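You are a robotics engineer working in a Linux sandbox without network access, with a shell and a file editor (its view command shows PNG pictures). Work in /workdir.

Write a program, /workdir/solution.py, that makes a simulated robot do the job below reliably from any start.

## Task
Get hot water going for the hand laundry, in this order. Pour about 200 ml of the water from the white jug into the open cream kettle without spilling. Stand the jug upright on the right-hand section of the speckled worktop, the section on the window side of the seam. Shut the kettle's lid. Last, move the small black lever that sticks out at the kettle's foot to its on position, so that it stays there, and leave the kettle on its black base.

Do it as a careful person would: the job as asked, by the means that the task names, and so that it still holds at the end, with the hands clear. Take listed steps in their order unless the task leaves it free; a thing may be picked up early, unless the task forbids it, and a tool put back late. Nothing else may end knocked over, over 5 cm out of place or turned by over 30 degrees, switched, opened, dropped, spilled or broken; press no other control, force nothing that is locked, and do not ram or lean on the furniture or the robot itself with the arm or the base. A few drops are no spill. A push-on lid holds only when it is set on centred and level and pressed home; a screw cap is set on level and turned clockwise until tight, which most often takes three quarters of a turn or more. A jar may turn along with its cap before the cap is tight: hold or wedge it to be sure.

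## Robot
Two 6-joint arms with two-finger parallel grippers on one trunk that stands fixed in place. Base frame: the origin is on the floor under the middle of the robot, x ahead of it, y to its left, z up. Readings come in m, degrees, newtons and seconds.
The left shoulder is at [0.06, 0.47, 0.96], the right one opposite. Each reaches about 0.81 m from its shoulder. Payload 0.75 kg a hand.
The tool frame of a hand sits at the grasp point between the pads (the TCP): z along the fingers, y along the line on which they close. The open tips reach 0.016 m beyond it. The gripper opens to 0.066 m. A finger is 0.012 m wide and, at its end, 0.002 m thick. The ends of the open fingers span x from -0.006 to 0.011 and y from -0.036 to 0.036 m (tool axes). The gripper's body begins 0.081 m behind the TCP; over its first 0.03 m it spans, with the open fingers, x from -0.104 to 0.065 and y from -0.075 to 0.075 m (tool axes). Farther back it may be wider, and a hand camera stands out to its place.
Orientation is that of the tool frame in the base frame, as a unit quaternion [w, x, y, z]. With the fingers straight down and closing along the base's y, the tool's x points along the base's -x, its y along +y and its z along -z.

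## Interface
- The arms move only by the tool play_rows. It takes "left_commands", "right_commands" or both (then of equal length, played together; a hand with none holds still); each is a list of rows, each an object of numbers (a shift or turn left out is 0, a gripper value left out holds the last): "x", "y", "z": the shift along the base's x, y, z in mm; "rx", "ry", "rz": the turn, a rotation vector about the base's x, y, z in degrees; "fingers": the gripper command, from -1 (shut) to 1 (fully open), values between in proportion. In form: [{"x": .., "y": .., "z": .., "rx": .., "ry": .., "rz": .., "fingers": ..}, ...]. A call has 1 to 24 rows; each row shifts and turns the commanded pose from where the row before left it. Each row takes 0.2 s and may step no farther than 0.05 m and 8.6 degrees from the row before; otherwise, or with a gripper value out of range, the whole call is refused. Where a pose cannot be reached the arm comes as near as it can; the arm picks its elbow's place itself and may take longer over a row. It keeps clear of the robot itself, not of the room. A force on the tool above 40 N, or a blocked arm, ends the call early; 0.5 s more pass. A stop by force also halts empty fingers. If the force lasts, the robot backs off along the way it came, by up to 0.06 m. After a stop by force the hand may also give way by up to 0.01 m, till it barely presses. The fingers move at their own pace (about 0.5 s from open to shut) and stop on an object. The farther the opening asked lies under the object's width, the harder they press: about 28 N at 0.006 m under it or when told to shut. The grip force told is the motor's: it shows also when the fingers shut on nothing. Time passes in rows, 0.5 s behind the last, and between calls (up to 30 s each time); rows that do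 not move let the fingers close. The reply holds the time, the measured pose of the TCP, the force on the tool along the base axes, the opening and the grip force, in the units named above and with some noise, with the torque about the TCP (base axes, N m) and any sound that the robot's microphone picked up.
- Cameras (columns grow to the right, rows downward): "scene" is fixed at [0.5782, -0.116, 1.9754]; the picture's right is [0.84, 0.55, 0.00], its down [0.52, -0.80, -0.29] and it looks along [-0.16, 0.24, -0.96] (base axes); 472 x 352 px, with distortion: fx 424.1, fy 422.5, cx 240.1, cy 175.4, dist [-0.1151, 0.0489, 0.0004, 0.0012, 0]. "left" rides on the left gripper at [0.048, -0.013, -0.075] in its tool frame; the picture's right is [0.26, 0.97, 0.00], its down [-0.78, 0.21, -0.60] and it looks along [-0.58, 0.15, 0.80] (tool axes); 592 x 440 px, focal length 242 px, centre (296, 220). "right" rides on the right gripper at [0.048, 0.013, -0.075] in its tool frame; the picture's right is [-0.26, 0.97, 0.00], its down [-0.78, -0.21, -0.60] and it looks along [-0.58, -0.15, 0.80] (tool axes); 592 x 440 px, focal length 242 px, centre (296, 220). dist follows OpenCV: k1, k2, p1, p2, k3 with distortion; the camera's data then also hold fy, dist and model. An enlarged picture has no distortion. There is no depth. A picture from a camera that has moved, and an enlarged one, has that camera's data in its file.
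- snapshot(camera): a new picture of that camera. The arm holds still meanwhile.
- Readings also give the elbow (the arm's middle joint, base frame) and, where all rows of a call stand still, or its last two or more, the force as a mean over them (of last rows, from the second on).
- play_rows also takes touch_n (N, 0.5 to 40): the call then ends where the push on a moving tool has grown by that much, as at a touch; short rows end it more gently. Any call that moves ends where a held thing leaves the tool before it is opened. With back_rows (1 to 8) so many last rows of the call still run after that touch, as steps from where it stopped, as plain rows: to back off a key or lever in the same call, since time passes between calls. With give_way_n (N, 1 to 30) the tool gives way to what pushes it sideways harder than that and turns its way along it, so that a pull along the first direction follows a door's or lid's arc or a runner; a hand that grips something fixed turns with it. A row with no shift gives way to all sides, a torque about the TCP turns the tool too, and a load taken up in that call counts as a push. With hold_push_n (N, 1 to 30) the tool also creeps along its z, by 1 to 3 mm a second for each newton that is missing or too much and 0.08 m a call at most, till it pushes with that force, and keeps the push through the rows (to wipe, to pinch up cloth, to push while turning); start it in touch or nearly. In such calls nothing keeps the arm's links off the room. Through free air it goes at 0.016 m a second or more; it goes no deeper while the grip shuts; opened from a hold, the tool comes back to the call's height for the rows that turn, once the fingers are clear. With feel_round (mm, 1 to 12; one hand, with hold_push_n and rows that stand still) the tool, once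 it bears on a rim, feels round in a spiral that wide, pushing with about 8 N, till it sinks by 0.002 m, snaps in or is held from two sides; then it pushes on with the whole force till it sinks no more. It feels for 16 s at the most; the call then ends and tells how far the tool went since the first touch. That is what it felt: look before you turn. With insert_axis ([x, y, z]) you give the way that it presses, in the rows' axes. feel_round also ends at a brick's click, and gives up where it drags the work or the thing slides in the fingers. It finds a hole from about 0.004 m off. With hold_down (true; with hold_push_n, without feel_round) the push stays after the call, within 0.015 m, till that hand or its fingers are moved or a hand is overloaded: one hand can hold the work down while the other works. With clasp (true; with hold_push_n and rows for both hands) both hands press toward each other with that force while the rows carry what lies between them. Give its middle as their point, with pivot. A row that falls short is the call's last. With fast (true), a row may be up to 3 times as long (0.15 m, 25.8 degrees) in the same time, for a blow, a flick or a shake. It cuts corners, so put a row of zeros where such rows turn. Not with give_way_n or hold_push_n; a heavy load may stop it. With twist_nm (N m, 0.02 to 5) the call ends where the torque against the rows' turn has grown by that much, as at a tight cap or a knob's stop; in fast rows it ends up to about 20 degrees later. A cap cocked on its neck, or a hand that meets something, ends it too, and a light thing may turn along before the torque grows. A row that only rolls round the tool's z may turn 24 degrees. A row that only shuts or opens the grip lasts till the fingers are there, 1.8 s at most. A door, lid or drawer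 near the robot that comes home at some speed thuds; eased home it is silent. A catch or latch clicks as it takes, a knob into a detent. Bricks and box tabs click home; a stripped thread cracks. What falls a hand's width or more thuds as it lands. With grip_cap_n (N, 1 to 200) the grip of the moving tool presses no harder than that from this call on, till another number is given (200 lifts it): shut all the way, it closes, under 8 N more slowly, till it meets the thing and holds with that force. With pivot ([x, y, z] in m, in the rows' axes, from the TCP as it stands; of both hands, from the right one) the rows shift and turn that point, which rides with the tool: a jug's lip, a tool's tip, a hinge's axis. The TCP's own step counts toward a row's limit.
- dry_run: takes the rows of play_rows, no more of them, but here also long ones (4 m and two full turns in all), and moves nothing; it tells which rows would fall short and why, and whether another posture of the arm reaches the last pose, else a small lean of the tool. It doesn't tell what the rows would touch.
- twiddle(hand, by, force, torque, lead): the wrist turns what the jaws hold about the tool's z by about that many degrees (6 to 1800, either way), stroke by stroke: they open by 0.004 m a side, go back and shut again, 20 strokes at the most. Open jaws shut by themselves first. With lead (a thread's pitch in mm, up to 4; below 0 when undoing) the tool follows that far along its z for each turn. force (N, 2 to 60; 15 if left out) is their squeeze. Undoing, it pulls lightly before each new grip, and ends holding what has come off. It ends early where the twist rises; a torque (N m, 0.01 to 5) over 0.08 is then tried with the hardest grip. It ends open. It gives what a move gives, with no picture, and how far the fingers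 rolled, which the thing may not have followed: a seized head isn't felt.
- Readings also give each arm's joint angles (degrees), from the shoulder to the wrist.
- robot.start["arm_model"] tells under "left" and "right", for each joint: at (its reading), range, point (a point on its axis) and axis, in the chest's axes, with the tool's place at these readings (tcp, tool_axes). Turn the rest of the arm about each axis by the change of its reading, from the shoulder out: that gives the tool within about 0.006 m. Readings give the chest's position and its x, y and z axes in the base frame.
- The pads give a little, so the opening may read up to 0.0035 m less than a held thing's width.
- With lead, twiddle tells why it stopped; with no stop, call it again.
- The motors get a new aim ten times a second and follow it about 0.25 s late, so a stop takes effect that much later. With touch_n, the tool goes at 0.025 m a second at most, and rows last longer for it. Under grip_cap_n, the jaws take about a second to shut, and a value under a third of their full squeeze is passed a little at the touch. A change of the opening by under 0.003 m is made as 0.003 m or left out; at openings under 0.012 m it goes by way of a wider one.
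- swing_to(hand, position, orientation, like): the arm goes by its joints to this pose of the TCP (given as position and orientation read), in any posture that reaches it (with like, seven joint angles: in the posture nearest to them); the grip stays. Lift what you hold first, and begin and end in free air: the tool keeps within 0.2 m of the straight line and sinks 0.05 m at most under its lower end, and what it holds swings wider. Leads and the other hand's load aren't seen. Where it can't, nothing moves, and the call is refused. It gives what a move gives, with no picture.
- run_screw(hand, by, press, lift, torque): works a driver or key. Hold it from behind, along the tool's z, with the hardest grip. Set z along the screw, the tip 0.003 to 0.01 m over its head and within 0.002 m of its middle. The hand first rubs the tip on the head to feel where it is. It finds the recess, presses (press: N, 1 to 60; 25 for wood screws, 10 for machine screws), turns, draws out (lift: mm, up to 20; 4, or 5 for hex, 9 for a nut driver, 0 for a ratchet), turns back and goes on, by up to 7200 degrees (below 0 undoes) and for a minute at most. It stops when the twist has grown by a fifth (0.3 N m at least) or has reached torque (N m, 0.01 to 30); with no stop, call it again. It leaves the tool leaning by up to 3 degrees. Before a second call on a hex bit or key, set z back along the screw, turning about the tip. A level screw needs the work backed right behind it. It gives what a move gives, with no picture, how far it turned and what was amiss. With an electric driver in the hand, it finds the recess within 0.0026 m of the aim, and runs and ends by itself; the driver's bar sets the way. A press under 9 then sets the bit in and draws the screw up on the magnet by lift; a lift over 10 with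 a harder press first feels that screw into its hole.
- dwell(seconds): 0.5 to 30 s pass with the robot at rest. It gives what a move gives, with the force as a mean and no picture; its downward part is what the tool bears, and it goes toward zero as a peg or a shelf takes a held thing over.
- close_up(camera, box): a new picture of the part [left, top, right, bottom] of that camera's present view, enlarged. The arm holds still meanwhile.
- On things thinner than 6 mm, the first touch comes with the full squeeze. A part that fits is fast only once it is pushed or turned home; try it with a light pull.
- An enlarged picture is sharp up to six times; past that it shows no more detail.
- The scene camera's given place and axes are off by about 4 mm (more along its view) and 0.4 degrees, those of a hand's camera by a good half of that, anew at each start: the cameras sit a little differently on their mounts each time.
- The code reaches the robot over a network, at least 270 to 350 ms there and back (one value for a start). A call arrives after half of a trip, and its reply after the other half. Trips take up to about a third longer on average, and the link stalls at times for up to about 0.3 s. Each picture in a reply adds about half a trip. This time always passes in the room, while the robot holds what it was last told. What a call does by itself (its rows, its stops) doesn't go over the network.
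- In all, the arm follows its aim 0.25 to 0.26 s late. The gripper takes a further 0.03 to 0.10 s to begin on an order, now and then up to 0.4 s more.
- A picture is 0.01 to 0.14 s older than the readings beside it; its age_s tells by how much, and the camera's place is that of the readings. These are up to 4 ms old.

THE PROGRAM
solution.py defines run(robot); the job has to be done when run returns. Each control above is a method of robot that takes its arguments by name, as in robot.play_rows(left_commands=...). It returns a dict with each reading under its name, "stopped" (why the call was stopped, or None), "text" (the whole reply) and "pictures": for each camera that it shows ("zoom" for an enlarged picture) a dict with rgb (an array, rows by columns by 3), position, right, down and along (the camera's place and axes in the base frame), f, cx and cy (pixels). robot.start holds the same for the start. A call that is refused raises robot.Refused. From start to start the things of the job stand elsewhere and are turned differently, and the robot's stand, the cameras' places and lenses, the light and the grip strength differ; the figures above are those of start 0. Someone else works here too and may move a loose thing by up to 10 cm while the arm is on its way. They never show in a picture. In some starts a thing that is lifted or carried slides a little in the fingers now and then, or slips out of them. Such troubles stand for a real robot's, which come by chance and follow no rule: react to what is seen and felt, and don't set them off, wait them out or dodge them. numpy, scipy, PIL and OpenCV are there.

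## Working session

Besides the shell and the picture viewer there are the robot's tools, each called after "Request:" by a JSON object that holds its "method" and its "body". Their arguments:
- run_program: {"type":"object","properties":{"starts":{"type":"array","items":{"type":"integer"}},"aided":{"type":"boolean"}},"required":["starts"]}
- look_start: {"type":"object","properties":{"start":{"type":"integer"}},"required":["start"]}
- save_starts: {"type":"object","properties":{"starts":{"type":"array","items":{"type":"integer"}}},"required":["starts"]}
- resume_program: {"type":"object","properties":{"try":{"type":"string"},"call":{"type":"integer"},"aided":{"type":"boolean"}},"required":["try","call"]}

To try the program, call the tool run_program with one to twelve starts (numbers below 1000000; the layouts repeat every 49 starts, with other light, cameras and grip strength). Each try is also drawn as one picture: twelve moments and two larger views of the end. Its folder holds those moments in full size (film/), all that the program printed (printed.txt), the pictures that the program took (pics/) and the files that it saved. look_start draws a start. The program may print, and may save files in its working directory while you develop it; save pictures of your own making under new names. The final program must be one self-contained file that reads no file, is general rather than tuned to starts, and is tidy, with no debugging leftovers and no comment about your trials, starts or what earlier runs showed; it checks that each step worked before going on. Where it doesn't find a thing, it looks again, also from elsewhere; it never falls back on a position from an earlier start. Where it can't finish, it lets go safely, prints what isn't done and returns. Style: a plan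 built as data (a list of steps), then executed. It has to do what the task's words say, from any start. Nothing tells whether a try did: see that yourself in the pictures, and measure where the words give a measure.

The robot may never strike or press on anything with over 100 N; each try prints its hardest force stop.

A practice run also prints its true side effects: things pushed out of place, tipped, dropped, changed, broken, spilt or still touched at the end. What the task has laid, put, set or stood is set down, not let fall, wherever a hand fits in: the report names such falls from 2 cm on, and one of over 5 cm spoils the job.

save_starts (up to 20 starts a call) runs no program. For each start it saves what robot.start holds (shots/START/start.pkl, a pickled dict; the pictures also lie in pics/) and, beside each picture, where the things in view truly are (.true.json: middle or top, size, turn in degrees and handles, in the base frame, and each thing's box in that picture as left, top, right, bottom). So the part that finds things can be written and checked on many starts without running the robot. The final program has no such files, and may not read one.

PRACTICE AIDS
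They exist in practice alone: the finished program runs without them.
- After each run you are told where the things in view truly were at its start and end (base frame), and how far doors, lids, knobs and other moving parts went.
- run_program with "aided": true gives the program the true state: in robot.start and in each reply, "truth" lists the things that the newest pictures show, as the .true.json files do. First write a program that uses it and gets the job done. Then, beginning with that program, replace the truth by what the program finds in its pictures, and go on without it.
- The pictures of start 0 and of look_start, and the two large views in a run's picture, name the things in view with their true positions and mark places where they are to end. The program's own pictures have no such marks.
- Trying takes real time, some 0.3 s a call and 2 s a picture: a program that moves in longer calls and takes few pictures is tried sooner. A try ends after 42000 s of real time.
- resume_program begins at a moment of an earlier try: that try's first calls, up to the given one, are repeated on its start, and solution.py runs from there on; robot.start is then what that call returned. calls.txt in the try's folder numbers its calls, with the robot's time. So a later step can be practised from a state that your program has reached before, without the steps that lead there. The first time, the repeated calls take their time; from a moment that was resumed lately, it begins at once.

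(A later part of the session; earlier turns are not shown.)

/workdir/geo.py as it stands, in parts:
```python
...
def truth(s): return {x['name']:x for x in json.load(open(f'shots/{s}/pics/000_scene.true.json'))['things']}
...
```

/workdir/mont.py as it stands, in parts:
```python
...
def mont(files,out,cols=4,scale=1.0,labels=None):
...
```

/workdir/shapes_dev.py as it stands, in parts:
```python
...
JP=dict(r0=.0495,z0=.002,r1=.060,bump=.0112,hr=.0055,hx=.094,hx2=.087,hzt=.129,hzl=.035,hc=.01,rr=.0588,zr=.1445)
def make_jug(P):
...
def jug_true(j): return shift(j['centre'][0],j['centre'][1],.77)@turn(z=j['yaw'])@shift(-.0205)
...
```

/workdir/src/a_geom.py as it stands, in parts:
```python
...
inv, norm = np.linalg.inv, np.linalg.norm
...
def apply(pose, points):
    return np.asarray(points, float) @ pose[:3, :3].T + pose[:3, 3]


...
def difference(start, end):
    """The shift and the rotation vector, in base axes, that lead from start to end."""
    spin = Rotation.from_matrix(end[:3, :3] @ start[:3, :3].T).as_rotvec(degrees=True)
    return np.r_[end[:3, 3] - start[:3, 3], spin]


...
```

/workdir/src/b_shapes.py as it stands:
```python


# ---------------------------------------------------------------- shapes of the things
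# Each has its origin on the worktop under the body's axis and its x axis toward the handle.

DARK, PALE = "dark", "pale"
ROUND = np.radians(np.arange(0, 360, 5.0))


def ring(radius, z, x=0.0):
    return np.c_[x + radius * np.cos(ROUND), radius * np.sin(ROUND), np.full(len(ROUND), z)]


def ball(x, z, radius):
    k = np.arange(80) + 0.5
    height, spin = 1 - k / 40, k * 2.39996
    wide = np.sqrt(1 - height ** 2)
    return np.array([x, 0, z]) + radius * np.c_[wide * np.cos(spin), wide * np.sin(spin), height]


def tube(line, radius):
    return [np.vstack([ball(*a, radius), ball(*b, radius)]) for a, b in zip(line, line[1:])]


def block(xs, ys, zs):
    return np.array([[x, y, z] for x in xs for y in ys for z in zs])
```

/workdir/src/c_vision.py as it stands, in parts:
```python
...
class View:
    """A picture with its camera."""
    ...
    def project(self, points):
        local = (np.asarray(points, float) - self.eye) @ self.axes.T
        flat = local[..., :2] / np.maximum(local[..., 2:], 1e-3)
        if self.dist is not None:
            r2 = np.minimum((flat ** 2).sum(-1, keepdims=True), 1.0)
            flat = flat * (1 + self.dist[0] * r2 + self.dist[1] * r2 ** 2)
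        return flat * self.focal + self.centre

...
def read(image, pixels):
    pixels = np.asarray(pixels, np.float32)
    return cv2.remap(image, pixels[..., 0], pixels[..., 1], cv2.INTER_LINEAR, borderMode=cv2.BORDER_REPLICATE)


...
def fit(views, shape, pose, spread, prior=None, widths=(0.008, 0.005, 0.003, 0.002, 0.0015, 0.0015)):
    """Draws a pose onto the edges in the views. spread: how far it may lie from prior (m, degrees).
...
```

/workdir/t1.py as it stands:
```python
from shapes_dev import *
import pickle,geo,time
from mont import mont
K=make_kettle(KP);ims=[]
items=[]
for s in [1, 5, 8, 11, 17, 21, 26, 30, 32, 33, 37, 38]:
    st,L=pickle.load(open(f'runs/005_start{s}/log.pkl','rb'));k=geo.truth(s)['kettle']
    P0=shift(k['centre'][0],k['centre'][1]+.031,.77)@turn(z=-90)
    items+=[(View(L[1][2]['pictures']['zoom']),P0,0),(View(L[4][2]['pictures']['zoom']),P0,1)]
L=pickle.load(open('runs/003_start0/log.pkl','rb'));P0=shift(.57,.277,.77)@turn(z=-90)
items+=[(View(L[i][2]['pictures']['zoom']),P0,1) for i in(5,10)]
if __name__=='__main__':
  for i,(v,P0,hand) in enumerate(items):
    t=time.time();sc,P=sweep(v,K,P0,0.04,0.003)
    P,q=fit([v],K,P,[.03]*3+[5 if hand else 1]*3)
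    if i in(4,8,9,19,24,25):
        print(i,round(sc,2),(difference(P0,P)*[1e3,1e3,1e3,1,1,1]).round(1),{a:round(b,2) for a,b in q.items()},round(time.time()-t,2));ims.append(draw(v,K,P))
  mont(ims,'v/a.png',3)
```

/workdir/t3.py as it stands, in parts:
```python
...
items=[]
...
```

```bash
cd /workdir; cat shapes_dev.py; cat lib1.py; cat plan1.py; cat solution.py | tail -80; cat geo.py mont.py
```

```text
exec(open('src/a_geom.py').read()+open('src/b_shapes.py').read()+open('src/c_vision.py').read())
KP=dict(rb=.0895,hb=.023,r0=.077,z0=.028,r1=.061,z1=.212,sx=.082,sw=.007,sa=.034,hr=.0095,hx=.131,hx2=.131,hzt=.195,hzl=.06,hc=.02,
 lr=.060,lx=0.0,lz0=.213,lz1=.219,lcut=.052,ldome=.226,kx=-.013,kz=.238,kr=.012,p0=.099,p1=.125,pw=.012,pz0=.034,pz1=.042,pa=-.060,rl=.089)
def make_kettle(P,lid=82,lever=0):
    g=type('P',(),P)
    base=np.vstack([ring(g.rl,0),ring(g.rb,g.hb)]);body=np.vstack([ring(g.r0,g.z0),ring(g.r1,g.z1)])
    y=np.sqrt(g.r1**2-(g.sa+.015)**2)
    spout=np.array([[-g.sa-.015,y*.8,g.z1],[-g.sa-.015,-y*.8,g.z1],[-g.sx+.004,g.sw,g.z1],[-g.sx+.004,-g.sw,g.z1],[-g.sx,0,g.z1]])
    c=g.hc;q=c*.293
    handle=tube([(.066,g.hzt),(g.hx-c,g.hzt),(g.hx-q,g.hzt-q),(g.hx,g.hzt-c),(g.hx2,g.hzl+c),(g.hx2-q,g.hzl+q),(g.hx2-c,g.hzl),(.08,g.hzl)],g.hr)
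    H=shift(.061,0,.215)@turn(y=lid)@shift(-.061,0,-.215)
    disc=np.vstack([ring(g.lr,g.lz0,g.lx),ring(g.lr,g.lz1,g.lx),ring(.03,g.ldome,g.lx)]);disc[:,0]=np.maximum(disc[:,0],-g.lcut)
    knob=np.vstack([ring(g.kr,g.kz-.002,g.kx),ring(g.kr,g.kz+.002,g.kx),ring(g.kr*.7,g.kz+.005,g.kx)])
    Lv=turn(z=g.pa*1000)@shift(.0726,0,.038)@turn(y=lever)@shift(-.0726,0,-.038)
    paddle=apply(Lv,block((g.p0,g.p1),(-g.pw,g.pw),(g.pz0,g.pz1)))
    def shape(eye):
        trunk=[('body',PALE,body)]+([('mouth',DARK,ring(g.r1,g.z1)),('mouth',DARK,spout)] if eye[2]>g.z1 else [])
        sides=[('handle',DARK,h) for h in handle]+[('lever',DARK,paddle)]
        near=lambda p:p[2].mean(0)[:2]@eye[:2]>0
        return [('base',DARK,base)]+[p for p in sides if not near(p)]+trunk+[p for p in sides if near(p)]+[('lid',DARK,apply(H,disc)),('lid',DARK,apply(H,knob))],None
    return shape
JP=dict(r0=.0495,z0=.002,r1=.060,bump=.0112,hr=.0055,hx=.094,hx2=.087,hzt=.129,hzl=.035,hc=.01,rr=.0588,zr=.1445)
def make_jug(P):
    g=type('P',(),P)
    r=g.rr+g.bump*np.cos(np.minimum(np.abs(ROUND-np.pi)/np.radians(32),1)*np.pi/2)**2
    rim=np.c_[r*np.cos(ROUND),r*np.sin(ROUND),r*0+g.zr]
    body=np.vstack([ring(g.r0,g.z0),ring(g.r1,.143)])
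    c=g.hc;q=c*.293
    handle=[('handle',PALE,h) for h in tube([(.064,g.hzt),(g.hx-c,g.hzt),(g.hx-q,g.hzt-q),(g.hx,g.hzt-c),(g.hx2,g.hzl+c),(g.hx2-q,g.hzl+q),(g.hx2-c,g.hzl),(.057,g.hzl)],g.hr)]
    def shape(eye):
        trunk=[('body',PALE,body),('mouth',None,rim*[1.05,1.05,1])]
        if eye[2]<.145: trunk=[('body',PALE,body),('mouth',None,np.vstack([rim[rim[:,:2]@eye[:2]>.0035]*[1.03,1.03,1]+[0,0,d] for d in(-.003,.003)]))]
        return (handle+trunk if eye[0]<0.05 else trunk[:1]+handle+trunk[1:]),rim
    return shape
def draw(view,shape,pose,gain=1.4,sp=0.003):
    im=cv2.convertScaleAbs(view.rgb[...,::-1],alpha=gain)
    pts,n,k,parts=outline(view,shape,pose,sp)
    for u,kk in zip(view.project(apply(pose,pts)),k): cv2.circle(im,tuple((u*4).round().astype(int)),4,[(0,0,255),(255,0,0),(0,255,0),(255,0,255)][kk],-1,shift=2)
    return im
KP.update({'rb': 0.0895, 'hb': 0.0248, 'r0': 0.0796, 'z0': 0.0334, 'r1': 0.0593, 'z1': 0.212, 'sx': 0.0805, 'sw': 0.0112, 'sa': 0.0284, 'hr': 0.0112, 'hx': 0.1229, 'hx2': 0.1265, 'hzt': 0.1974, 'hzl': 0.0599, 'hc': 0.0251, 'lr': 0.0579, 'lx': -0.0011, 'lz0': 0.2118, 'lz1': 0.2185, 'lcut': 0.0457, 'ldome': 0.225, 'kx': -0.0145, 'kz': 0.2387, 'kr': 0.0116, 'p0': 0.0974, 'p1': 0.1267, 'pw': 0.0128, 'pz0': 0.0365, 'pz1': 0.0395, 'pa': -0.06, 'rl': 0.0902})
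def jug_true(j): return shift(j['centre'][0],j['centre'][1],.77)@turn(z=j['yaw'])@shift(-.0205)
JP.update({'r0': 0.0505, 'z0': 0.0008, 'r1': 0.0601, 'bump': 0.0111, 'hr': 0.0054, 'hx': 0.0938, 'hx2': 0.0903, 'hzt': 0.1307, 'hzl': 0.0367, 'hc': 0.0122, 'rr': 0.0588, 'zr': 0.1445})
import numpy as np, pickle, time
from scipy.spatial.transform import Rotation as Rot
def R_of(q): return Rot.from_quat([q[1],q[2],q[3],q[0]]).as_matrix()
def q_of(R):
    x,y,z,w=Rot.from_matrix(R).as_quat(); return [float(w),float(x),float(y),float(z)]
def rot(axis,deg): return Rot.from_rotvec(np.radians(deg)*np.array(axis,float)/np.linalg.norm(axis)).as_matrix()
def rz(d): return rot([0,0,1],d)
def ry(d): return rot([0,1,0],d)
def rx(d): return rot([1,0,0],d)
def T(p,R=np.eye(3)):
    M=np.eye(4);M[:3,:3]=R;M[:3,3]=p;return M
inv=np.linalg.inv
def rv(R): return np.degrees(Rot.from_matrix(R).as_rotvec())
def tool(z,x):
    z=np.array(z,float);z/=np.linalg.norm(z);x=np.array(x,float);x-=z*(x@z);x/=np.linalg.norm(x)
    return np.c_[x,np.cross(z,x),z]
def aim(az,pitch,roll=0): return rz(az)@ry(90+pitch)@rz(roll)
L1,L2,L3,BEND=0.3059,0.3,0.2,11.31
LO=np.array([-175,-104,-1,2,-175,-105,-175]);HI=np.array([175,70,1,178,175,126,175])
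def shoulder(h): return np.array([0.06,0.47 if h=='left' else -0.47,0.96])
def fk(h,q):
    s=-1 if h=='left' else 1
    A=rz(s*q[0]);e=shoulder(h)+A@ry(q[1]+BEND)@[0,0,L1];F=A@ry(q[1]+q[3]);w=e+F@[0,0,L2]
    R=F@rz(s*q[4])@ry(q[5])@rz(s*q[6]);return T(w+R[:,2]*L3,R)
def iks(h,M):
    s=-1 if h=='left' else 1
    d=M[:3,3]-L3*M[:3,2]-shoulder(h);D=np.linalg.norm(d)
    if D>L1+L2-1e-4: return []
    psi=np.degrees(np.arctan2(d[1],d[0]));phi=np.degrees(np.arctan2(np.hypot(d[0],d[1]),d[2]))
    u=phi-np.degrees(np.arccos((L1*L1+D*D-L2*L2)/(2*L1*D)));f=phi+np.degrees(np.arccos((L2*L2+D*D-L1*L1)/(2*L2*D)))
    W=(rz(psi)@ry(f)).T@M[:3,:3]
    a=np.degrees(np.arctan2(W[1,2],W[0,2]));b=np.degrees(np.arccos(np.clip(W[2,2],-1,1)));c=np.degrees(np.arctan2(W[2,1],-W[2,0]))
    wr=lambda x:(x+180)%360-180
    return [np.array([s*psi,u-BEND,0,f-u+BEND,s*wr(a+k),sg*b,s*wr(c+k)]) for k,sg in((0,1),(180,-1))]
def lerp(A,B,t):
    return T(A[:3,3]*(1-t)+B[:3,3]*t,Rot.from_rotvec(t*Rot.from_matrix(B[:3,:3]@A[:3,:3].T).as_rotvec()).as_matrix()@A[:3,:3])
LOG=[]
np.set_printoptions(suppress=True,linewidth=200)
class Bot:
    def __init__(s,robot):
        s.r=robot; s.last=robot.start; s.truth={t['name']:t for t in robot.start.get('truth',[])}
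        s.cmd={h:s.pose(h) for h in('left','right')}
    def call(s,name,**k):
        r=getattr(s.r,name)(**k)
        LOG.append((name,k,r))
        if 'left_position' in r:
            s.last=r
            ex=[l for l in r['text'].split('\n') if not l.startswith(('left_','right_','chest','time','left joints','right joints','truth'))]
            if ex: print('   ',len(LOG),name,[e[:200] for e in ex])
        s.truth.update({t['name']:t for t in r.get('truth',[])})
        return r
    def pose(s,h): return T(s.last[h+'_position'],R_of(s.last[h+'_orientation']))
    def rows(s,h,poses,step=30,ang=7,fingers=None,**k):
        P=[s.cmd[h]]
        for B in poses:
            A=P[-1];n=int(max(1,np.ceil(np.linalg.norm(B[:3,3]-A[:3,3])*1000/step),np.ceil(np.linalg.norm(rv(B[:3,:3]@A[:3,:3].T))/ang)))
            P+=[lerp(A,B,(i+1)/n) for i in range(n)]
        rows=[dict(zip(('x','y','z','rx','ry','rz'),map(float,np.r_[(B[:3,3]-A[:3,3])*1000,rv(B[:3,:3]@A[:3,:3].T)]))) for A,B in zip(P,P[1:])]
        if fingers is not None: rows[0]['fingers']=fingers
        for i in range(0,len(rows),24):
            r=s.call('play_rows',**{h+'_commands':rows[i:i+24]},**k)
            if r['stopped']: s.cmd[h]=s.pose(h);return r
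        s.cmd[h]=P[-1];return r
    def err(s,h,M):
        P=s.pose(h);return np.r_[(P[:3,3]-M[:3,3])*1000,rv(P[:3,:3]@M[:3,:3].T)]
    def show(s,h,M,tag=''):
        r=s.last;print(len(LOG),tag,h[0],s.err(h,M).round(1),np.round(r[h+'_joint angles']).astype(int),np.round(r[h+'_ft_force']).astype(int),r[h+'_grip_width'],round(r[h+'_finger_force']))
    def go(s,h,M,n=0,tag='',**k):
        r=s.rows(h,[M],**k)
        for i in range(n):
            e=s.err(h,M)
            if r['stopped'] or (np.linalg.norm(e[:3])<2 and np.linalg.norm(e[3:])<0.7): break
            C=s.cmd[h];r=s.rows(h,[T(C[:3,3]-e[:3]/1000,Rot.from_rotvec(-np.radians(e[3:])).as_matrix()@C[:3,:3])])
        s.show(h,M,tag);return r
    def grip(s,h,f,**k):
        r=s.call('play_rows',**{h+'_commands':[dict(fingers=f)]},**k);print(len(LOG),'grip',f,r[h+'_grip_width'],r[h+'_finger_force']);return r
    def jug(s,tag=''):
        j=s.truth['white jug'];print('   jug',tag,{k:v for k,v in j.items() if k not in('name','box')})
        return T(np.array(j['centre'])-rz(j['yaw'])@[0.0205,0,0.0725],rz(j['yaw']))
def proj(p,X):
    d=np.array(X)-p['position'];x=d@p['right']/(d@p['along']);y=d@p['down']/(d@p['along'])
    if 'dist' in p:
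        r2=x*x+y*y;k=1+p['dist'][0]*r2+p['dist'][1]*r2*r2;x*=k;y*=k
    return np.array([p['cx']+p['f']*x,p['cy']+p.get('fy',p['f'])*y])
SC={}
def zoom(b,cam,X,half):
    if cam=='scene' and 's' in SC: p=SC['s']
    else: p=b.call('snapshot',camera=cam)['pictures'][cam]
    if cam=='scene': SC['s']=p
    u=proj(p,X);h=half*p['f']/np.linalg.norm(np.array(X)-p['position'])
    H,W=p['rgb'].shape[:2]
    box=[int(max(0,u[0]-h*4/3)),int(max(0,u[1]-h)),int(min(W,u[0]+h*4/3)),int(min(H,u[1]+h))]
    return b.call('close_up',camera=cam,box=box)
def look(h,eye,at,roll=0):
    cam=np.array([[0.26 if h=='left' else -0.26,0.97,0],[-0.78,0.21 if h=='left' else -0.21,-0.6],[-0.58,0.15 if h=='left' else -0.15,0.8]]).T
    u,_,vt=np.linalg.svd(cam);cam=u@vt
    z=np.array(at,float)-eye;z/=np.linalg.norm(z);y=np.array([0,0,1.])-z*z[2];y/=np.linalg.norm(y)
    R=np.c_[np.cross(y,z),y,z]@rz(roll)@cam.T
    return T(np.array(eye)-R@[0.048,-0.013 if h=='left' else 0.013,-0.075],R)
def dump(): pickle.dump(LOG,open('log.pkl','wb'))
def travel(b,h,M,n=0,tag='',**k):
    q0=iks(h,b.cmd[h])[0];q1=iks(h,M)[0]
    N=int(np.ceil(np.abs(q1-q0).max()/3))+1
    b.rows(h,[fk(h,q0+(q1-q0)*(i+1)/N) for i in range(N)],**k)
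    if n: b.go(h,M,n,tag)
    else: b.show(h,M,tag)
from lib1 import *
G=T([0.092,0,0.095],aim(180+70,20))@T([0,0,0.005])
def pourpose(c,d,th):
    Rj=rz(d+180)@ry(-th)
    back=np.interp(th,[0,30,55,90],[0.10,0.06,0.022,0.018]);up=np.interp(th,[0,30,55,80],[0.07,0.07,0.05,0.035])
    lip=np.array([c[0],c[1],0.982+up])-rz(d)@[back,0,0]
    return T(lip-Rj@[-0.07,0,0.145],Rj)
if __name__=='__main__':
  for c in((0.57,0.277),(0.52,0.227),(0.52,0.277)):
    print(c)
    for J in [T([c[0]-0.14,0.0,0.77],rz(112)),T([c[0]-0.18,0.05,0.9],rz(112)),T([c[0]-0.18,c[1],0.9],rz(125))]+[pourpose(c,-55,th) for th in(0,30,60,75,85)]:
        print((J@G)[:3,3].round(3),iks('left',J@G)[0].round())
  for roll in (0,90,-90,140,-140):
    M=look('right',np.array([0.36,0.02,1.15]),[0.55,0.3,1.0],roll);print(roll,M[:3,3].round(2),[q.round() for q in iks('right',M)[:1]])
  for az,p,r in((55,20,0),(60,10,0),(50,20,90)):
    M=T([0.38,0.03,1.13],aim(az,p,r));print([q.round() for q in iks('right',M)[:1]])
        for B in poses:
            A=P[-1];n=int(max(1,np.ceil(np.linalg.norm(B[:3,3]-A[:3,3])*1000/step),np.ceil(np.linalg.norm(rv(B[:3,:3]@A[:3,:3].T))/ang)))
            P+=[lerp(A,B,(i+1)/n) for i in range(n)]
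        rows=[dict(zip(('x','y','z','rx','ry','rz'),map(float,np.r_[(B[:3,3]-A[:3,3])*1000,rv(B[:3,:3]@A[:3,:3].T)]))) for A,B in zip(P,P[1:])]
        if fingers is not None: rows[0]['fingers']=fingers
        for i in range(0,len(rows),24):
            r=s.call('play_rows',**{h+'_commands':rows[i:i+24]},**k)
            if r['stopped']: s.cmd[h]=s.pose(h);return r
        s.cmd[h]=P[-1];return r
    def err(s,h,M):
        P=s.pose(h);return np.r_[(P[:3,3]-M[:3,3])*1000,rv(P[:3,:3]@M[:3,:3].T)]
    def show(s,h,M,tag=''):
        r=s.last;print(len(LOG),tag,h[0],s.err(h,M).round(1),np.round(r[h+'_joint angles']).astype(int),np.round(r[h+'_ft_force']).astype(int),r[h+'_grip_width'],round(r[h+'_finger_force']))
    def go(s,h,M,n=0,tag='',**k):
        r=s.rows(h,[M],**k)
        for i in range(n):
            e=s.err(h,M)
            if r['stopped'] or (np.linalg.norm(e[:3])<2 and np.linalg.norm(e[3:])<0.7): break
            C=s.cmd[h];r=s.rows(h,[T(C[:3,3]-e[:3]/1000,Rot.from_rotvec(-np.radians(e[3:])).as_matrix()@C[:3,:3])])
        s.show(h,M,tag);return r
    def grip(s,h,f,**k):
        r=s.call('play_rows',**{h+'_commands':[dict(fingers=f)]},**k);print(len(LOG),'grip',f,r[h+'_grip_width'],r[h+'_finger_force']);return r
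    def jug(s,tag=''):
        j=s.truth['white jug'];print('   jug',tag,{k:v for k,v in j.items() if k not in('name','box')})
        return T(np.array(j['centre'])-rz(j['yaw'])@[0.0205,0,0.0725],rz(j['yaw']))
def proj(p,X):
    d=np.array(X)-p['position'];x=d@p['right']/(d@p['along']);y=d@p['down']/(d@p['along'])
    if 'dist' in p:
        r2=x*x+y*y;k=1+p['dist'][0]*r2+p['dist'][1]*r2*r2;x*=k;y*=k
    return np.array([p['cx']+p['f']*x,p['cy']+p.get('fy',p['f'])*y])
SC={}
def zoom(b,cam,X,half):
    if cam=='scene' and 's' in SC: p=SC['s']
    else: p=b.call('snapshot',camera=cam)['pictures'][cam]
    if cam=='scene': SC['s']=p
    u=proj(p,X);h=half*p['f']/np.linalg.norm(np.array(X)-p['position'])
    H,W=p['rgb'].shape[:2]
    box=[int(max(0,u[0]-h*4/3)),int(max(0,u[1]-h)),int(min(W,u[0]+h*4/3)),int(min(H,u[1]+h))]
    return b.call('close_up',camera=cam,box=box)
def look(h,eye,at,roll=0):
    cam=np.array([[0.26 if h=='left' else -0.26,0.97,0],[-0.78,0.21 if h=='left' else -0.21,-0.6],[-0.58,0.15 if h=='left' else -0.15,0.8]]).T
    u,_,vt=np.linalg.svd(cam);cam=u@vt
    z=np.array(at,float)-eye;z/=np.linalg.norm(z);y=np.array([0,0,1.])-z*z[2];y/=np.linalg.norm(y)
    R=np.c_[np.cross(y,z),y,z]@rz(roll)@cam.T
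    return T(np.array(eye)-R@[0.048,-0.013 if h=='left' else 0.013,-0.075],R)
def dump(): pickle.dump(LOG,open('log.pkl','wb'))
def travel(b,h,M,n=0,tag='',**k):
    q0=iks(h,b.cmd[h])[0];q1=iks(h,M)[0]
    N=int(np.ceil(np.abs(q1-q0).max()/3))+1
    b.rows(h,[fk(h,q0+(q1-q0)*(i+1)/N) for i in range(N)],**k)
    if n: b.go(h,M,n,tag)
    else: b.show(h,M,tag)
G=T([0.092,0,0.095],aim(180+70,20))@T([0,0,0.005])
def pourpose(c,d,th):
    Rj=rz(d+180)@ry(-th)
    back=np.interp(th,[0,30,55,90],[0.10,0.06,0.022,0.018]);up=np.interp(th,[0,30,55,80],[0.07,0.07,0.05,0.035])
    lip=np.array([c[0],c[1],0.982+up])-rz(d)@[back,0,0]
    return T(lip-Rj@[-0.07,0,0.145],Rj)
def run(robot):
    b=Bot(robot)
    J=b.jug();M=J@G;c=(0.57,0.277)
    travel(b,'left',T([0,0,0.1])@M@T([0,0,-0.06]),fingers=0.2)
    b.go('left',M@T([0,0,-0.06]),1)
    b.go('left',M,2,'at',step=15)
    b.grip('left',-1)
    b.go('left',T([0,0,0.05])@M,0,'lifted',step=10)
    b.rows('left',[T([c[0]-0.18,0.05,0.9],rz(112))@G,T([c[0]-0.18,c[1],0.9],rz(125))@G,pourpose(c,-55,0)@G],step=15)
    travel(b,'right',look('right',np.array([0.36,0.02,1.17]),[0.55,0.3,1.1],100))
    b.rows('left',[pourpose(c,-55,t)@G for t in range(5,51,5)],ang=3)
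    for th in (50,55,58,61,64,67,70,73,76):
        P=pourpose(c,-55,th)
        b.go('left',P@G,1 if th==50 else 0,'th%d'%th,ang=1)
        zoom(b,'right',[0.54,0.3,1.04],0.13);b.jug()
        if th in(50,64,76): zoom(b,'scene',[0.54,0.32,1.05],0.14);b.call('snapshot',camera='left')
        b.call('dwell',seconds=2)
        if th>=64: zoom(b,'right',[0.54,0.3,1.04],0.13)
    b.rows('left',[pourpose(c,-55,t)@G for t in range(70,-1,-5)],ang=5)
    b.rows('left',[T([c[0]-0.18,c[1],0.9],rz(125))@G,T([c[0]-0.18,0.05,0.85],rz(112))@G],step=15)
    zoom(b,'scene',[c[0]-0.18,0.05,0.95],0.1);b.jug()
    dump()
import numpy as np, pickle, json, cv2
def proj(p,X):
    d=np.asarray(X,float)-p['position'];z=d@p['along'];x=d@p['right']/z;y=d@p['down']/z
    if p.get('dist') is not None:
        k1,k2,p1,p2,k3=p['dist'];r2=x*x+y*y;k=1+k1*r2+k2*r2*r2+k3*r2**3
        x,y=x*k+2*p1*x*y+p2*(r2+2*x*x),y*k+p1*(r2+2*y*y)+2*p2*x*y
    return np.stack([p['cx']+p['f']*x,p['cy']+p.get('fy',p['f'])*y],-1)
def ray(p,uv):
    uv=np.asarray(uv,float)
    x=(uv[...,0]-p['cx'])/p['f'];y=(uv[...,1]-p['cy'])/p.get('fy',p['f'])
    if p.get('dist') is not None:
        K=np.eye(3);q=cv2.undistortPoints(np.stack([x,y],-1).reshape(-1,1,2),K,np.array(p['dist'],float)).reshape(np.shape(x)+(2,));x,y=q[...,0],q[...,1]
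    d=x[...,None]*p['right']+y[...,None]*p['down']+p['along']
    return d/np.linalg.norm(d,axis=-1,keepdims=True)
def start(s): return pickle.load(open(f'shots/{s}/start.pkl','rb'))
def truth(s): return {x['name']:x for x in json.load(open(f'shots/{s}/pics/000_scene.true.json'))['things']}
def tri(obs):
    A=np.zeros((3,3));b=np.zeros(3)
    for o,d in obs:
        M=np.eye(3)-np.outer(d,d);A+=M;b+=M@o
    X=np.linalg.solve(A,b)
    return X,[np.linalg.norm(np.cross(X-o,d)) for o,d in obs]
def ortho(p,z,x0,x1,y0,y1,res):
    xs=np.arange(x1,x0,-res);ys=np.arange(y1,y0,-res)
    X=np.stack(list(np.meshgrid(xs,ys,indexing='ij'))+[np.full((len(xs),len(ys)),z)],-1)
    uv=proj(p,X).astype(np.float32)-0.5
    return cv2.remap(p['rgb'],uv[...,0],uv[...,1],cv2.INTER_LINEAR)
import sys,cv2,numpy as np
def mont(files,out,cols=4,scale=1.0,labels=None):
    ims=[]
    for i,f in enumerate(files):
        im=cv2.imread(f) if isinstance(f,str) else f.copy()
        if scale!=1: im=cv2.resize(im,None,fx=scale,fy=scale,interpolation=cv2.INTER_AREA if scale<1 else cv2.INTER_CUBIC)
        if labels: cv2.putText(im,str(labels[i]),(4,18),0,0.55,(0,255,255),2)
        ims.append(im)
    h=max(i.shape[0] for i in ims);w=max(i.shape[1] for i in ims)
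    rows=(len(ims)+cols-1)//cols
    M=np.zeros((rows*h,cols*w,3),np.uint8)
    for i,im in enumerate(ims):
        r,c=divmod(i,cols);M[r*h:r*h+im.shape[0],c*w:c*w+im.shape[1]]=im
    cv2.imwrite(out,M)
if __name__=='__main__':
    out=sys.argv[1];cols=int(sys.argv[2]);sc=float(sys.argv[3]);fs=sys.argv[4:]
    mont(fs,out,cols,sc,[f.replace('shots/','').replace('/pics/','/')[-24:-4] for f in fs])
```

View /workdir/start0/pics/000_scene.png

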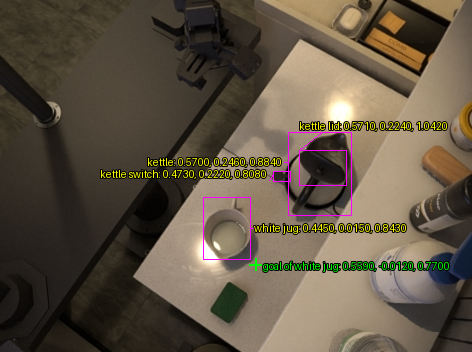

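```bash
cd /workdir; ls runs; ls runs/007_start0; cat t3.py; cat t2.py; python -c "
from geo import *
for s in range(40):
    t=truth(s); j=t.get('white jug'); w=[v for k,v in t.items() if 'section' in k or 'worktop' in k]
    print(s, j and (np.round(j['centre'],3)[:2], j['yaw']), [ (x.get('top') or x.get('centre')) for x in w])
"; python -c "
from geo import *
import json
print(json.dumps(truth(0),indent=0)[:3000].replace('\n',' '))"
```

```text
003_start0
004_start0
005_start1
005_start11
005_start17
005_start21
005_start26
005_start30
005_start32
005_start33
005_start37
005_start38
005_start5
005_start8
006_start0
007_start0
calls.txt
film
film.png
log.pkl
pics
printed.txt
solution.py
from calib import *
import pickle,geo
from mont import mont
items=[]
for s in [1, 5, 8, 11, 17, 21, 26, 30, 32, 33, 37, 38]:
    st,L=pickle.load(open(f'runs/005_start{s}/log.pkl','rb'))
    items+=[(View(L[0][2]['pictures']['zoom']),jug_true(geo.truth(s)['white jug']),0)]
P0=jug_true(geo.truth(0)['white jug'])
L=pickle.load(open('runs/004_start0/log.pkl','rb'));Z=[r['pictures']['zoom'] for n,k,r in L if n=='close_up']
L=pickle.load(open('runs/003_start0/log.pkl','rb'));Z3=[r['pictures']['zoom'] for n,k,r in L if n=='close_up']
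items+=[(View(p),P0,1) for p in [Z[0],Z[1],Z[4],Z3[5]]]
L=pickle.load(open('runs/006_start0/log.pkl','rb'))
items+=[(View(L[6][2]['pictures']['left']),P0,1),(View(L[9][2]['pictures']['zoom']),P0,1)]
L=pickle.load(open('runs/007_start0/log.pkl','rb'))
Pt=shift(.486,.394,1.057)@turn(z=124)@turn(y=-53)@shift(-.0205,0,-.0725)
items+=[(View(L[16][2]['pictures']['zoom']),Pt,1),(View(L[18][2]['pictures']['zoom']),Pt,1)]
P,poses=calibrate(make_jug,JP,items,[k for k in JP if k not in('zr','rr')],[.004,.003,.003,.002,.002,.0015,.0015,.0015],0.002)
print(P)
for (v,P0,h),Q in zip(items,poses): print(h,(difference(P0,Q)*[1e3,1e3,1e3,1,1,1]).round(1),{a:round(b,2) for a,b in fit([v],make_jug(P),Q,[.03]*3+[5]*3,widths=[.0015])[1].items()})
mont([draw(items[i][0],make_jug(P),poses[i],1.2) for i in(3,-8,-7,-6,-5,-4,-3,-2)],'v/a.png',4,0.85)
from calib import *
from t1 import items,pickle,mont,P0
L=pickle.load(open('runs/007_start0/log.pkl','rb'))
items+=[(View(L[16][2]['pictures']['zoom']),P0,1)]
L=pickle.load(open('runs/003_start0/log.pkl','rb'))
items=[it for i,it in enumerate(items) if i not in(3,13,15,17,21)]
KP.update(hx=.129,hx2=.124,hzt=.198,hr=.0105,kz=.240)
P,poses=calibrate(make_kettle,KP,items,[k for k in KP if k not in('rb','z1')],[.006,.005,.004,.003,.003,.002,.002,.0015,.0015,.0015])
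print(P)
for (v,P0,h),Q in zip(items,poses): print(h,(difference(P0,Q)*[1e3,1e3,1e3,1,1,1]).round(1))
mont([draw(items[i][0],make_kettle(P),poses[i]) for i in(3,7,8,-3,-2,-1)],'v/a.png',3)
0 (array([0.445, 0.015]), 112.0) [[0.559, -0.012, 0.77]]
1 (array([ 0.551, -0.036]), -41.0) [[0.559, -0.062, 0.77]]
2 (array([0.36 , 0.006]), 69.0) [[0.559, -0.062, 0.77]]
3 (array([ 0.453, -0.024]), 143.0) [[0.559, -0.062, 0.77]]
4 (array([ 0.537, -0.06 ]), -2.0) [[0.559, -0.062, 0.77]]
5 (array([0.358, 0.018]), 91.0) [[0.559, -0.012, 0.77]]
6 (array([ 0.337, -0.04 ]), 166.0) [[0.509, -0.012, 0.77]]
7 (array([0.369, 0.075]), -17.0) [[0.559, -0.062, 0.77]]
8 (array([ 0.434, -0.036]), -44.0) [[0.559, -0.062, 0.77]]
9 (array([ 0.367, -0.001]), 8.0) [[0.559, -0.062, 0.77]]
10 (array([0.335, 0.014]), 9.0) [[0.509, -0.062, 0.77]]
11 (array([0.369, 0.033]), 129.0) [[0.559, -0.062, 0.77]]
12 (array([ 0.521, -0.04 ]), 61.0) [[0.559, -0.062, 0.77]]
13 (array([0.385, 0.005]), -14.0) [[0.509, -0.012, 0.77]]
14 (array([0.368, 0.015]), 149.0) [[0.559, -0.062, 0.77]]
15 (array([ 0.604, -0.015]), -87.0) [[0.559, -0.062, 0.77]]
16 (array([ 0.408, -0.047]), -11.0) [[0.559, -0.062, 0.77]]
17 (array([ 0.385, -0.061]), -143.0) [[0.559, -0.062, 0.77]]
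18 (array([ 0.525, -0.026]), 67.0) [[0.559, -0.062, 0.77]]
19 (array([0.354, 0.012]), -144.0) [[0.509, -0.012, 0.77]]
20 (array([ 0.359, -0.066]), 170.0) [[0.509, -0.062, 0.77]]
21 (array([0.354, 0.068]), 163.0) [[0.559, -0.062, 0.77]]
22 (array([ 0.496, -0.032]), 111.0) [[0.559, -0.062, 0.77]]
23 (array([ 0.525, -0.041]), 82.0) [[0.559, -0.062, 0.77]]
24 (array([0.477, 0.025]), -63.0) [[0.509, -0.012, 0.77]]
25 (array([0.521, 0.031]), -25.0) [[0.509, -0.012, 0.77]]
26 (array([ 0.549, -0.039]), -144.0) [[0.559, -0.062, 0.77]]
27 (array([0.446, 0.012]), 71.0) [[0.559, -0.012, 0.77]]
28 (array([ 0.504, -0.032]), 77.0) [[0.509, -0.062, 0.77]]
29 (array([0.369, 0.005]), 7.0) [[0.509, -0.012, 0.77]]
30 (array([0.321, 0.097]), 21.0) [[0.509, -0.012, 0.77]]
31 (array([ 0.521, -0.049]), 79.0) [[0.559, -0.062, 0.77]]
32 (array([0.389, 0.049]), -79.0) [[0.559, -0.062, 0.77]]
33 (array([0.312, 0.094]), 150.0) [[0.509, -0.062, 0.77]]
34 (array([ 0.413, -0.12 ]), -91.0) [[0.559, -0.062, 0.77]]
35 (array([ 0.403, -0.038]), 116.0) [[0.559, -0.062, 0.77]]
36 (array([ 0.401, -0.078]), 27.0) [[0.559, -0.062, 0.77]]
37 (array([ 0.587, -0.06 ]), -9.0) [[0.559, -0.062, 0.77]]
38 (array([ 0.5  , -0.023]), 112.0) [[0.559, -0.062, 0.77]]
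39 (array([0.577, 0.017]), 81.0) [[0.559, -0.012, 0.77]]
{ "white jug": { "name": "white jug", "centre": [ 0.445, 0.015, 0.843 ], "size": [ 0.161, 0.12, 0.145 ], "yaw": 112.0, "tilt": 0, "foot_top_z": [ 0.77, 0.915 ], "box": [ 203, 197, 250, 259 ] }, "kettle": { "name": "kettle", "centre": [ 0.57, 0.246, 0.884 ], "size": [ 0.219, 0.156, 0.196 ], "yaw": -90.0, "tilt": 0, "foot_top_z": [ 0.786, 0.982 ], "handles": [ [ 0.57, 0.152, 0.899 ] ], "box": [ 288, 132, 351, 215 ] }, "wash cupboard worktop": { "name": "wash cupboard worktop", "top": [ 0.559, -0.012, 0.77 ], "size": [ 0.452, 0.53 ], "yaw": -90.0 }, "kettle lid": { "name": "kettle lid", "centre": [ 0.571, 0.224, 1.042 ], "handles": [ [ 0.57, 0.203, 1.062 ] ], "moves": "turns", "axis": [ 1.0, 0.0, 0.0 ], "pivot": [ 0.57, 0.216, 0.985 ], "now": 81.8, "shut_open": [ 0.0, 82.0 ], "box": [ 299, 150, 346, 185 ] }, "kettle switch": { "name": "kettle switch", "centre": [ 0.473, 0.222, 0.808 ], "handles": [ [ 0.469, 0.219, 0.812 ] ], "moves": "turns", "axis": [ 0.5, -0.87, 0.0 ], "pivot": [ 0.507, 0.241, 0.808 ], "now": 0.0, "shut_open": [ 0.0, 14.0 ], "box": [ 273, 171, 290, 181 ] } }
```

```bash
cd /workdir; cat > t4.py <<'E'
import pickle,cv2
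from mont import mont
ims=[];S=[1,5,8,11,17,21,26,30,32,33,37,38]
for s in S:
    st,L=pickle.load(open(f'runs/005_start{s}/log.pkl','rb'))
    ims.append(L[2][2]['pictures']['zoom']['rgb'][...,::-1])
mont(ims,'v/a.png',4,0.8,S)
E
python t4.py; ls runs/007_start0/pics | tail -3; cat runs/007_start0/printed.txt | tail -22
```

```text
081_zoom.png
087_zoom.json
087_zoom.png
7 grip -1 0.0082 27.8
8 lifted l [ -2.3   5.5 -25.7   3.2   0.8  -0.6] [ 66  34   0 101 -90  60 128] [  8 -17 -14] 0.0082 28
12  r [  0.1  -0.5 -10.1  -1.3   0.6  -0.7] [46 32  0 63 88 45 -1] [-12 -15  -3] 0.066 0
15 th50 l [-0.2  0.5 -1.2  0.2  0.7  0.3] [ 30  -7   0 106 -63  68  33] [-12   9  -9] 0.0082 28
   jug  {'centre': [0.486, 0.394, 1.057], 'size': [0.161, 0.12, 0.145], 'yaw': 122.0, 'tilt': 53, 'foot_top_z': [0.949, 1.165]}
22 th55 l [-2.9  2.6 -6.  -0.3  1.3 -0.7] [ 31  -4   0 102 -62  70  27] [-10   6  -8] 0.0082 28
   jug  {'centre': [0.488, 0.387, 1.058], 'size': [0.161, 0.12, 0.145], 'yaw': 119.0, 'tilt': 58, 'foot_top_z': [0.95, 1.166]}
26 th58 l [-2.2  2.  -7.8 -0.6  1.3 -0.9] [ 32  -2   0  99 -62  72  24] [-13  10 -12] 0.0082 28
   jug  {'centre': [0.49, 0.384, 1.061], 'size': [0.161, 0.12, 0.145], 'yaw': 118.0, 'tilt': 61, 'foot_top_z': [0.954, 1.168]}
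30 th61 l [-3.   2.  -7.8 -0.7  1.2 -1. ] [ 32   0   0  96 -63  75  22] [-13  11 -11] 0.0082 28
   jug  {'centre': [0.492, 0.382, 1.064], 'size': [0.161, 0.12, 0.145], 'yaw': 118.0, 'tilt': 64, 'foot_top_z': [0.958, 1.17]}
34 th64 l [-3.3  2.4 -7.4 -0.7  1.2 -0.7] [ 33   2   0  94 -63  78  19] [-13  11 -10] 0.0082 27
   jug  {'centre': [0.493, 0.38, 1.069], 'size': [0.161, 0.12, 0.145], 'yaw': 117.0, 'tilt': 67, 'foot_top_z': [0.964, 1.173]}
42 th67 l [-2.9  3.2 -6.7 -0.7  1.  -1. ] [ 34   3   0  90 -64  80  15] [-14  10  -9] 0.0082 28
   jug  {'centre': [0.495, 0.378, 1.074], 'size': [0.161, 0.12, 0.145], 'yaw': 116.0, 'tilt': 70, 'foot_top_z': [0.971, 1.176]}
48 th70 l [-2.5  1.9 -7.1 -0.8  1.1 -1.1] [ 34   5   0  88 -64  82  12] [-13  12 -11] 0.008 28
   jug  {'centre': [0.498, 0.374, 1.076], 'size': [0.161, 0.12, 0.145], 'yaw': 115.0, 'tilt': 72, 'foot_top_z': [0.975, 1.176]}
54 th73 l [-1.9  2.  -5.8 -0.8  1.1 -0.9] [ 35   8   0  84 -65  84   9] [-15  12 -10] 0.008 28
   jug  {'centre': [0.501, 0.371, 1.081], 'size': [0.161, 0.12, 0.145], 'yaw': 113.0, 'tilt': 75, 'foot_top_z': [0.982, 1.179]}
60 th76 l [-0.9  1.7 -5.9 -1.   1.4 -0.8] [ 36  10   0  80 -65  86   6] [-15  12 -10] 0.008 28
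   jug  {'centre': [0.503, 0.368, 1.083], 'size': [0.161, 0.12, 0.145], 'yaw': 110.0, 'tilt': 78, 'foot_top_z': [0.987, 1.18]}
   jug  {'centre': [0.377, 0.076, 0.917], 'size': [0.161, 0.12, 0.145], 'yaw': 110.0, 'tilt': 4, 'foot_top_z': [0.838, 0.996]}
```

View /workdir/v/a.png

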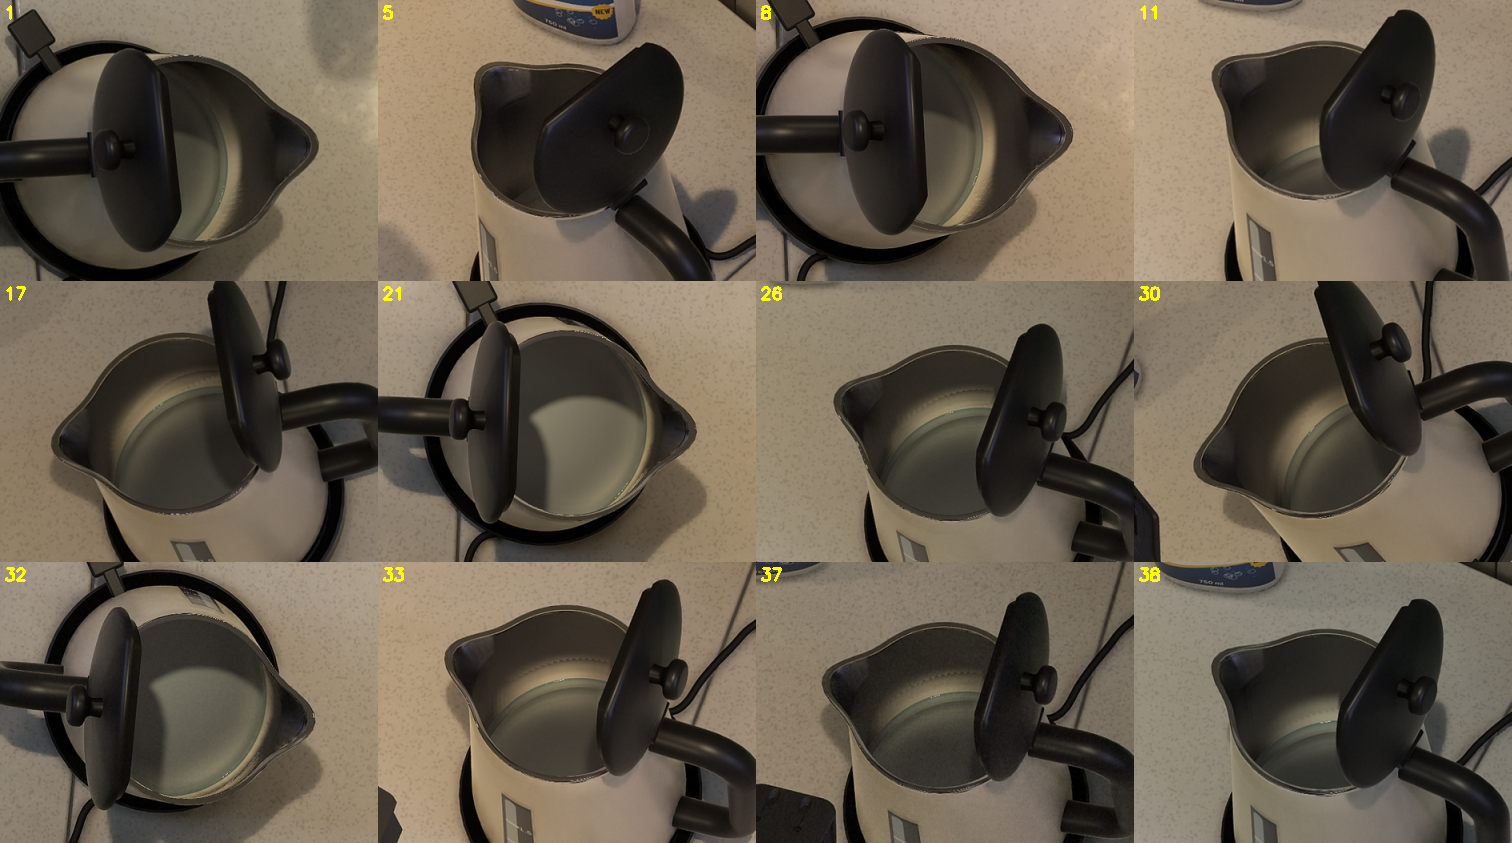

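```bash
cd /workdir; sed -i 's/L\[2\]\[2\]/L[0][2]/' t4.py; python t4.py
```

```text
(no output)
```

View /workdir/v/a.png

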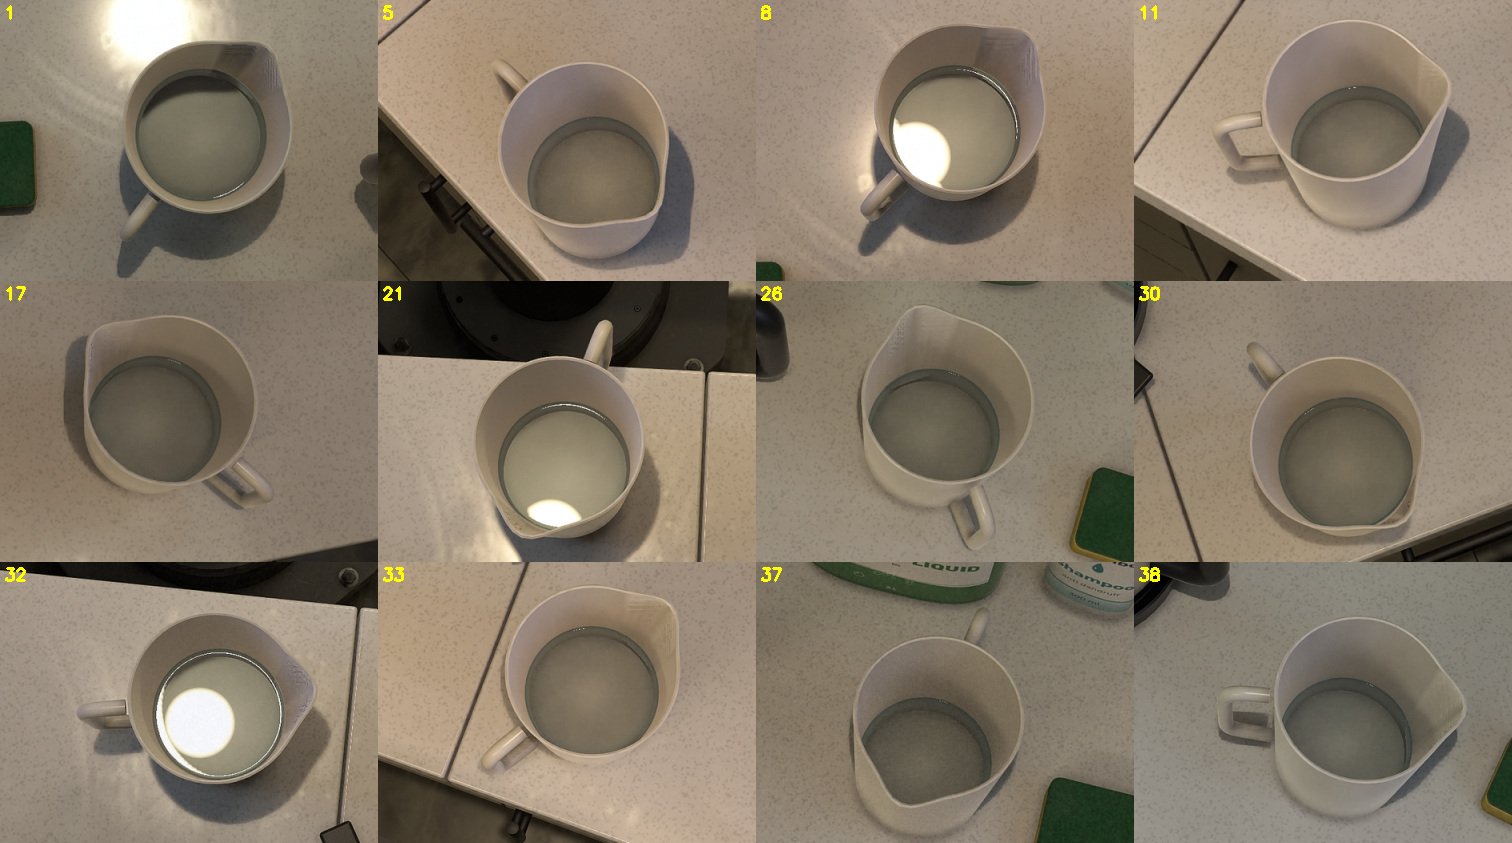

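```bash
cd /workdir; cat > t5.py <<'E'
exec(open('shapes_dev.py').read())
import pickle,geo
from mont import mont
jug=make_jug(JP)
S=[1,5,8,11,17,21,26,30,32,33,37,38];ims=[]
A=np.radians(np.arange(0,360,2.))
def score(v,P,h,r,dx=0,dy=0):
    eye=apply(inv(P),v.eye)
    out=[]
    for d in(-1,1):
        pts=np.c_[(r+d*0.0005)*np.cos(A)+dx,(r+d*0.0005)*np.sin(A)+dy,A*0+h]
        out.append(read(v.light,v.project(apply(P,pts))[None])[0])
    t=(0.145-h)/(eye[2]-h);top=pts+(eye-pts)*t
    vis=norm(top[:,:2],axis=1)<0.055
    x=(out[1]-out[0])[vis]
    return np.mean(np.tanh(x/0.15)) if vis.sum()>20 else 0
for s in S:
    st,L=pickle.load(open(f'runs/005_start{s}/log.pkl','rb'))
    v=View(L[0][2]['pictures']['zoom']);P0=jug_true(geo.truth(s)['white jug'])
    P,sc=fit([v],jug,P0,[.01,.01,.005,.3,.3,5])
    hs=np.arange(.03,.06,.0005);rs=np.arange(.047,.055,.0002)
    M=np.array([[score(v,P,h,r) for r in rs] for h in hs]);i,j=np.unravel_index(M.argmax(),M.shape)
    eye=apply(inv(P),v.eye)
    print(s,(difference(P0,P)*[1e3,1e3,1e3,1,1,1]).round(1),'view',round(np.degrees(np.arctan2(norm(eye[:2]),eye[2]))),'h %.1f r %.1f'%(hs[i]*1e3,rs[j]*1e3),round(M.max(),2))
    hs=np.arange(0,.145,.0005);H,AA=np.meshgrid(hs[::-1],A,indexing='ij');R=.048+H*.0663
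    uv=v.project(apply(P,np.stack([R*np.cos(AA),R*np.sin(AA),H],-1)))
    ims.append(cv2.resize(read(v.rgb,uv)[...,::-1],None,fx=2,fy=1))
mont(ims,'v/a.png',4,1,S)
E
python t5.py
```

```text
1 [ 6.  -3.2  4.1 -0.   0.1  1.1] view 4 h 31.0 r 51.4 0.44
5 [ 1.6  4.5 -8.3  0.2 -0.2  0. ] view 15 h 41.5 r 50.6 0.97
8 [-4.3 -6.  -0.3 -0.  -0.1  0.6] view 9 h 34.5 r 50.2 0.97
11 [ 7.3  5.6  1.3 -0.1 -0.1  4.3] view 19 h 51.5 r 49.4 0.93
17 [-3.7  5.2  6.7  0.3 -0.1 -0.3] view 10 h 42.0 r 50.6 0.96
21 [ 0.9  0.1 -3.3  0.2 -0.2 -0.5] view 10 h 37.0 r 50.2 0.98
26 [-0.5 -0.7  0.1 -0.  -0.  -0.9] view 14 h 57.0 r 52.0 0.13
30 [-4.4  4.1  1.4  0.1  0.  -0.3] view 8 h 41.5 r 50.4 0.95
32 [ 1.6 -2.9  1.  -0.   0.1 -0.2] view 6 h 35.0 r 50.4 0.72
33 [ 3.8  1.3  5.   0.1 -0.2 -0.7] view 8 h 43.0 r 50.4 0.81
37 [-1.5  2.  -9.8  0.  -0.2  0.3] view 17 h 39.0 r 49.8 0.94
38 [-6.2 -4.8  0.8 -0.  -0.  -4.4] view 17 h 38.0 r 50.2 0.96
```

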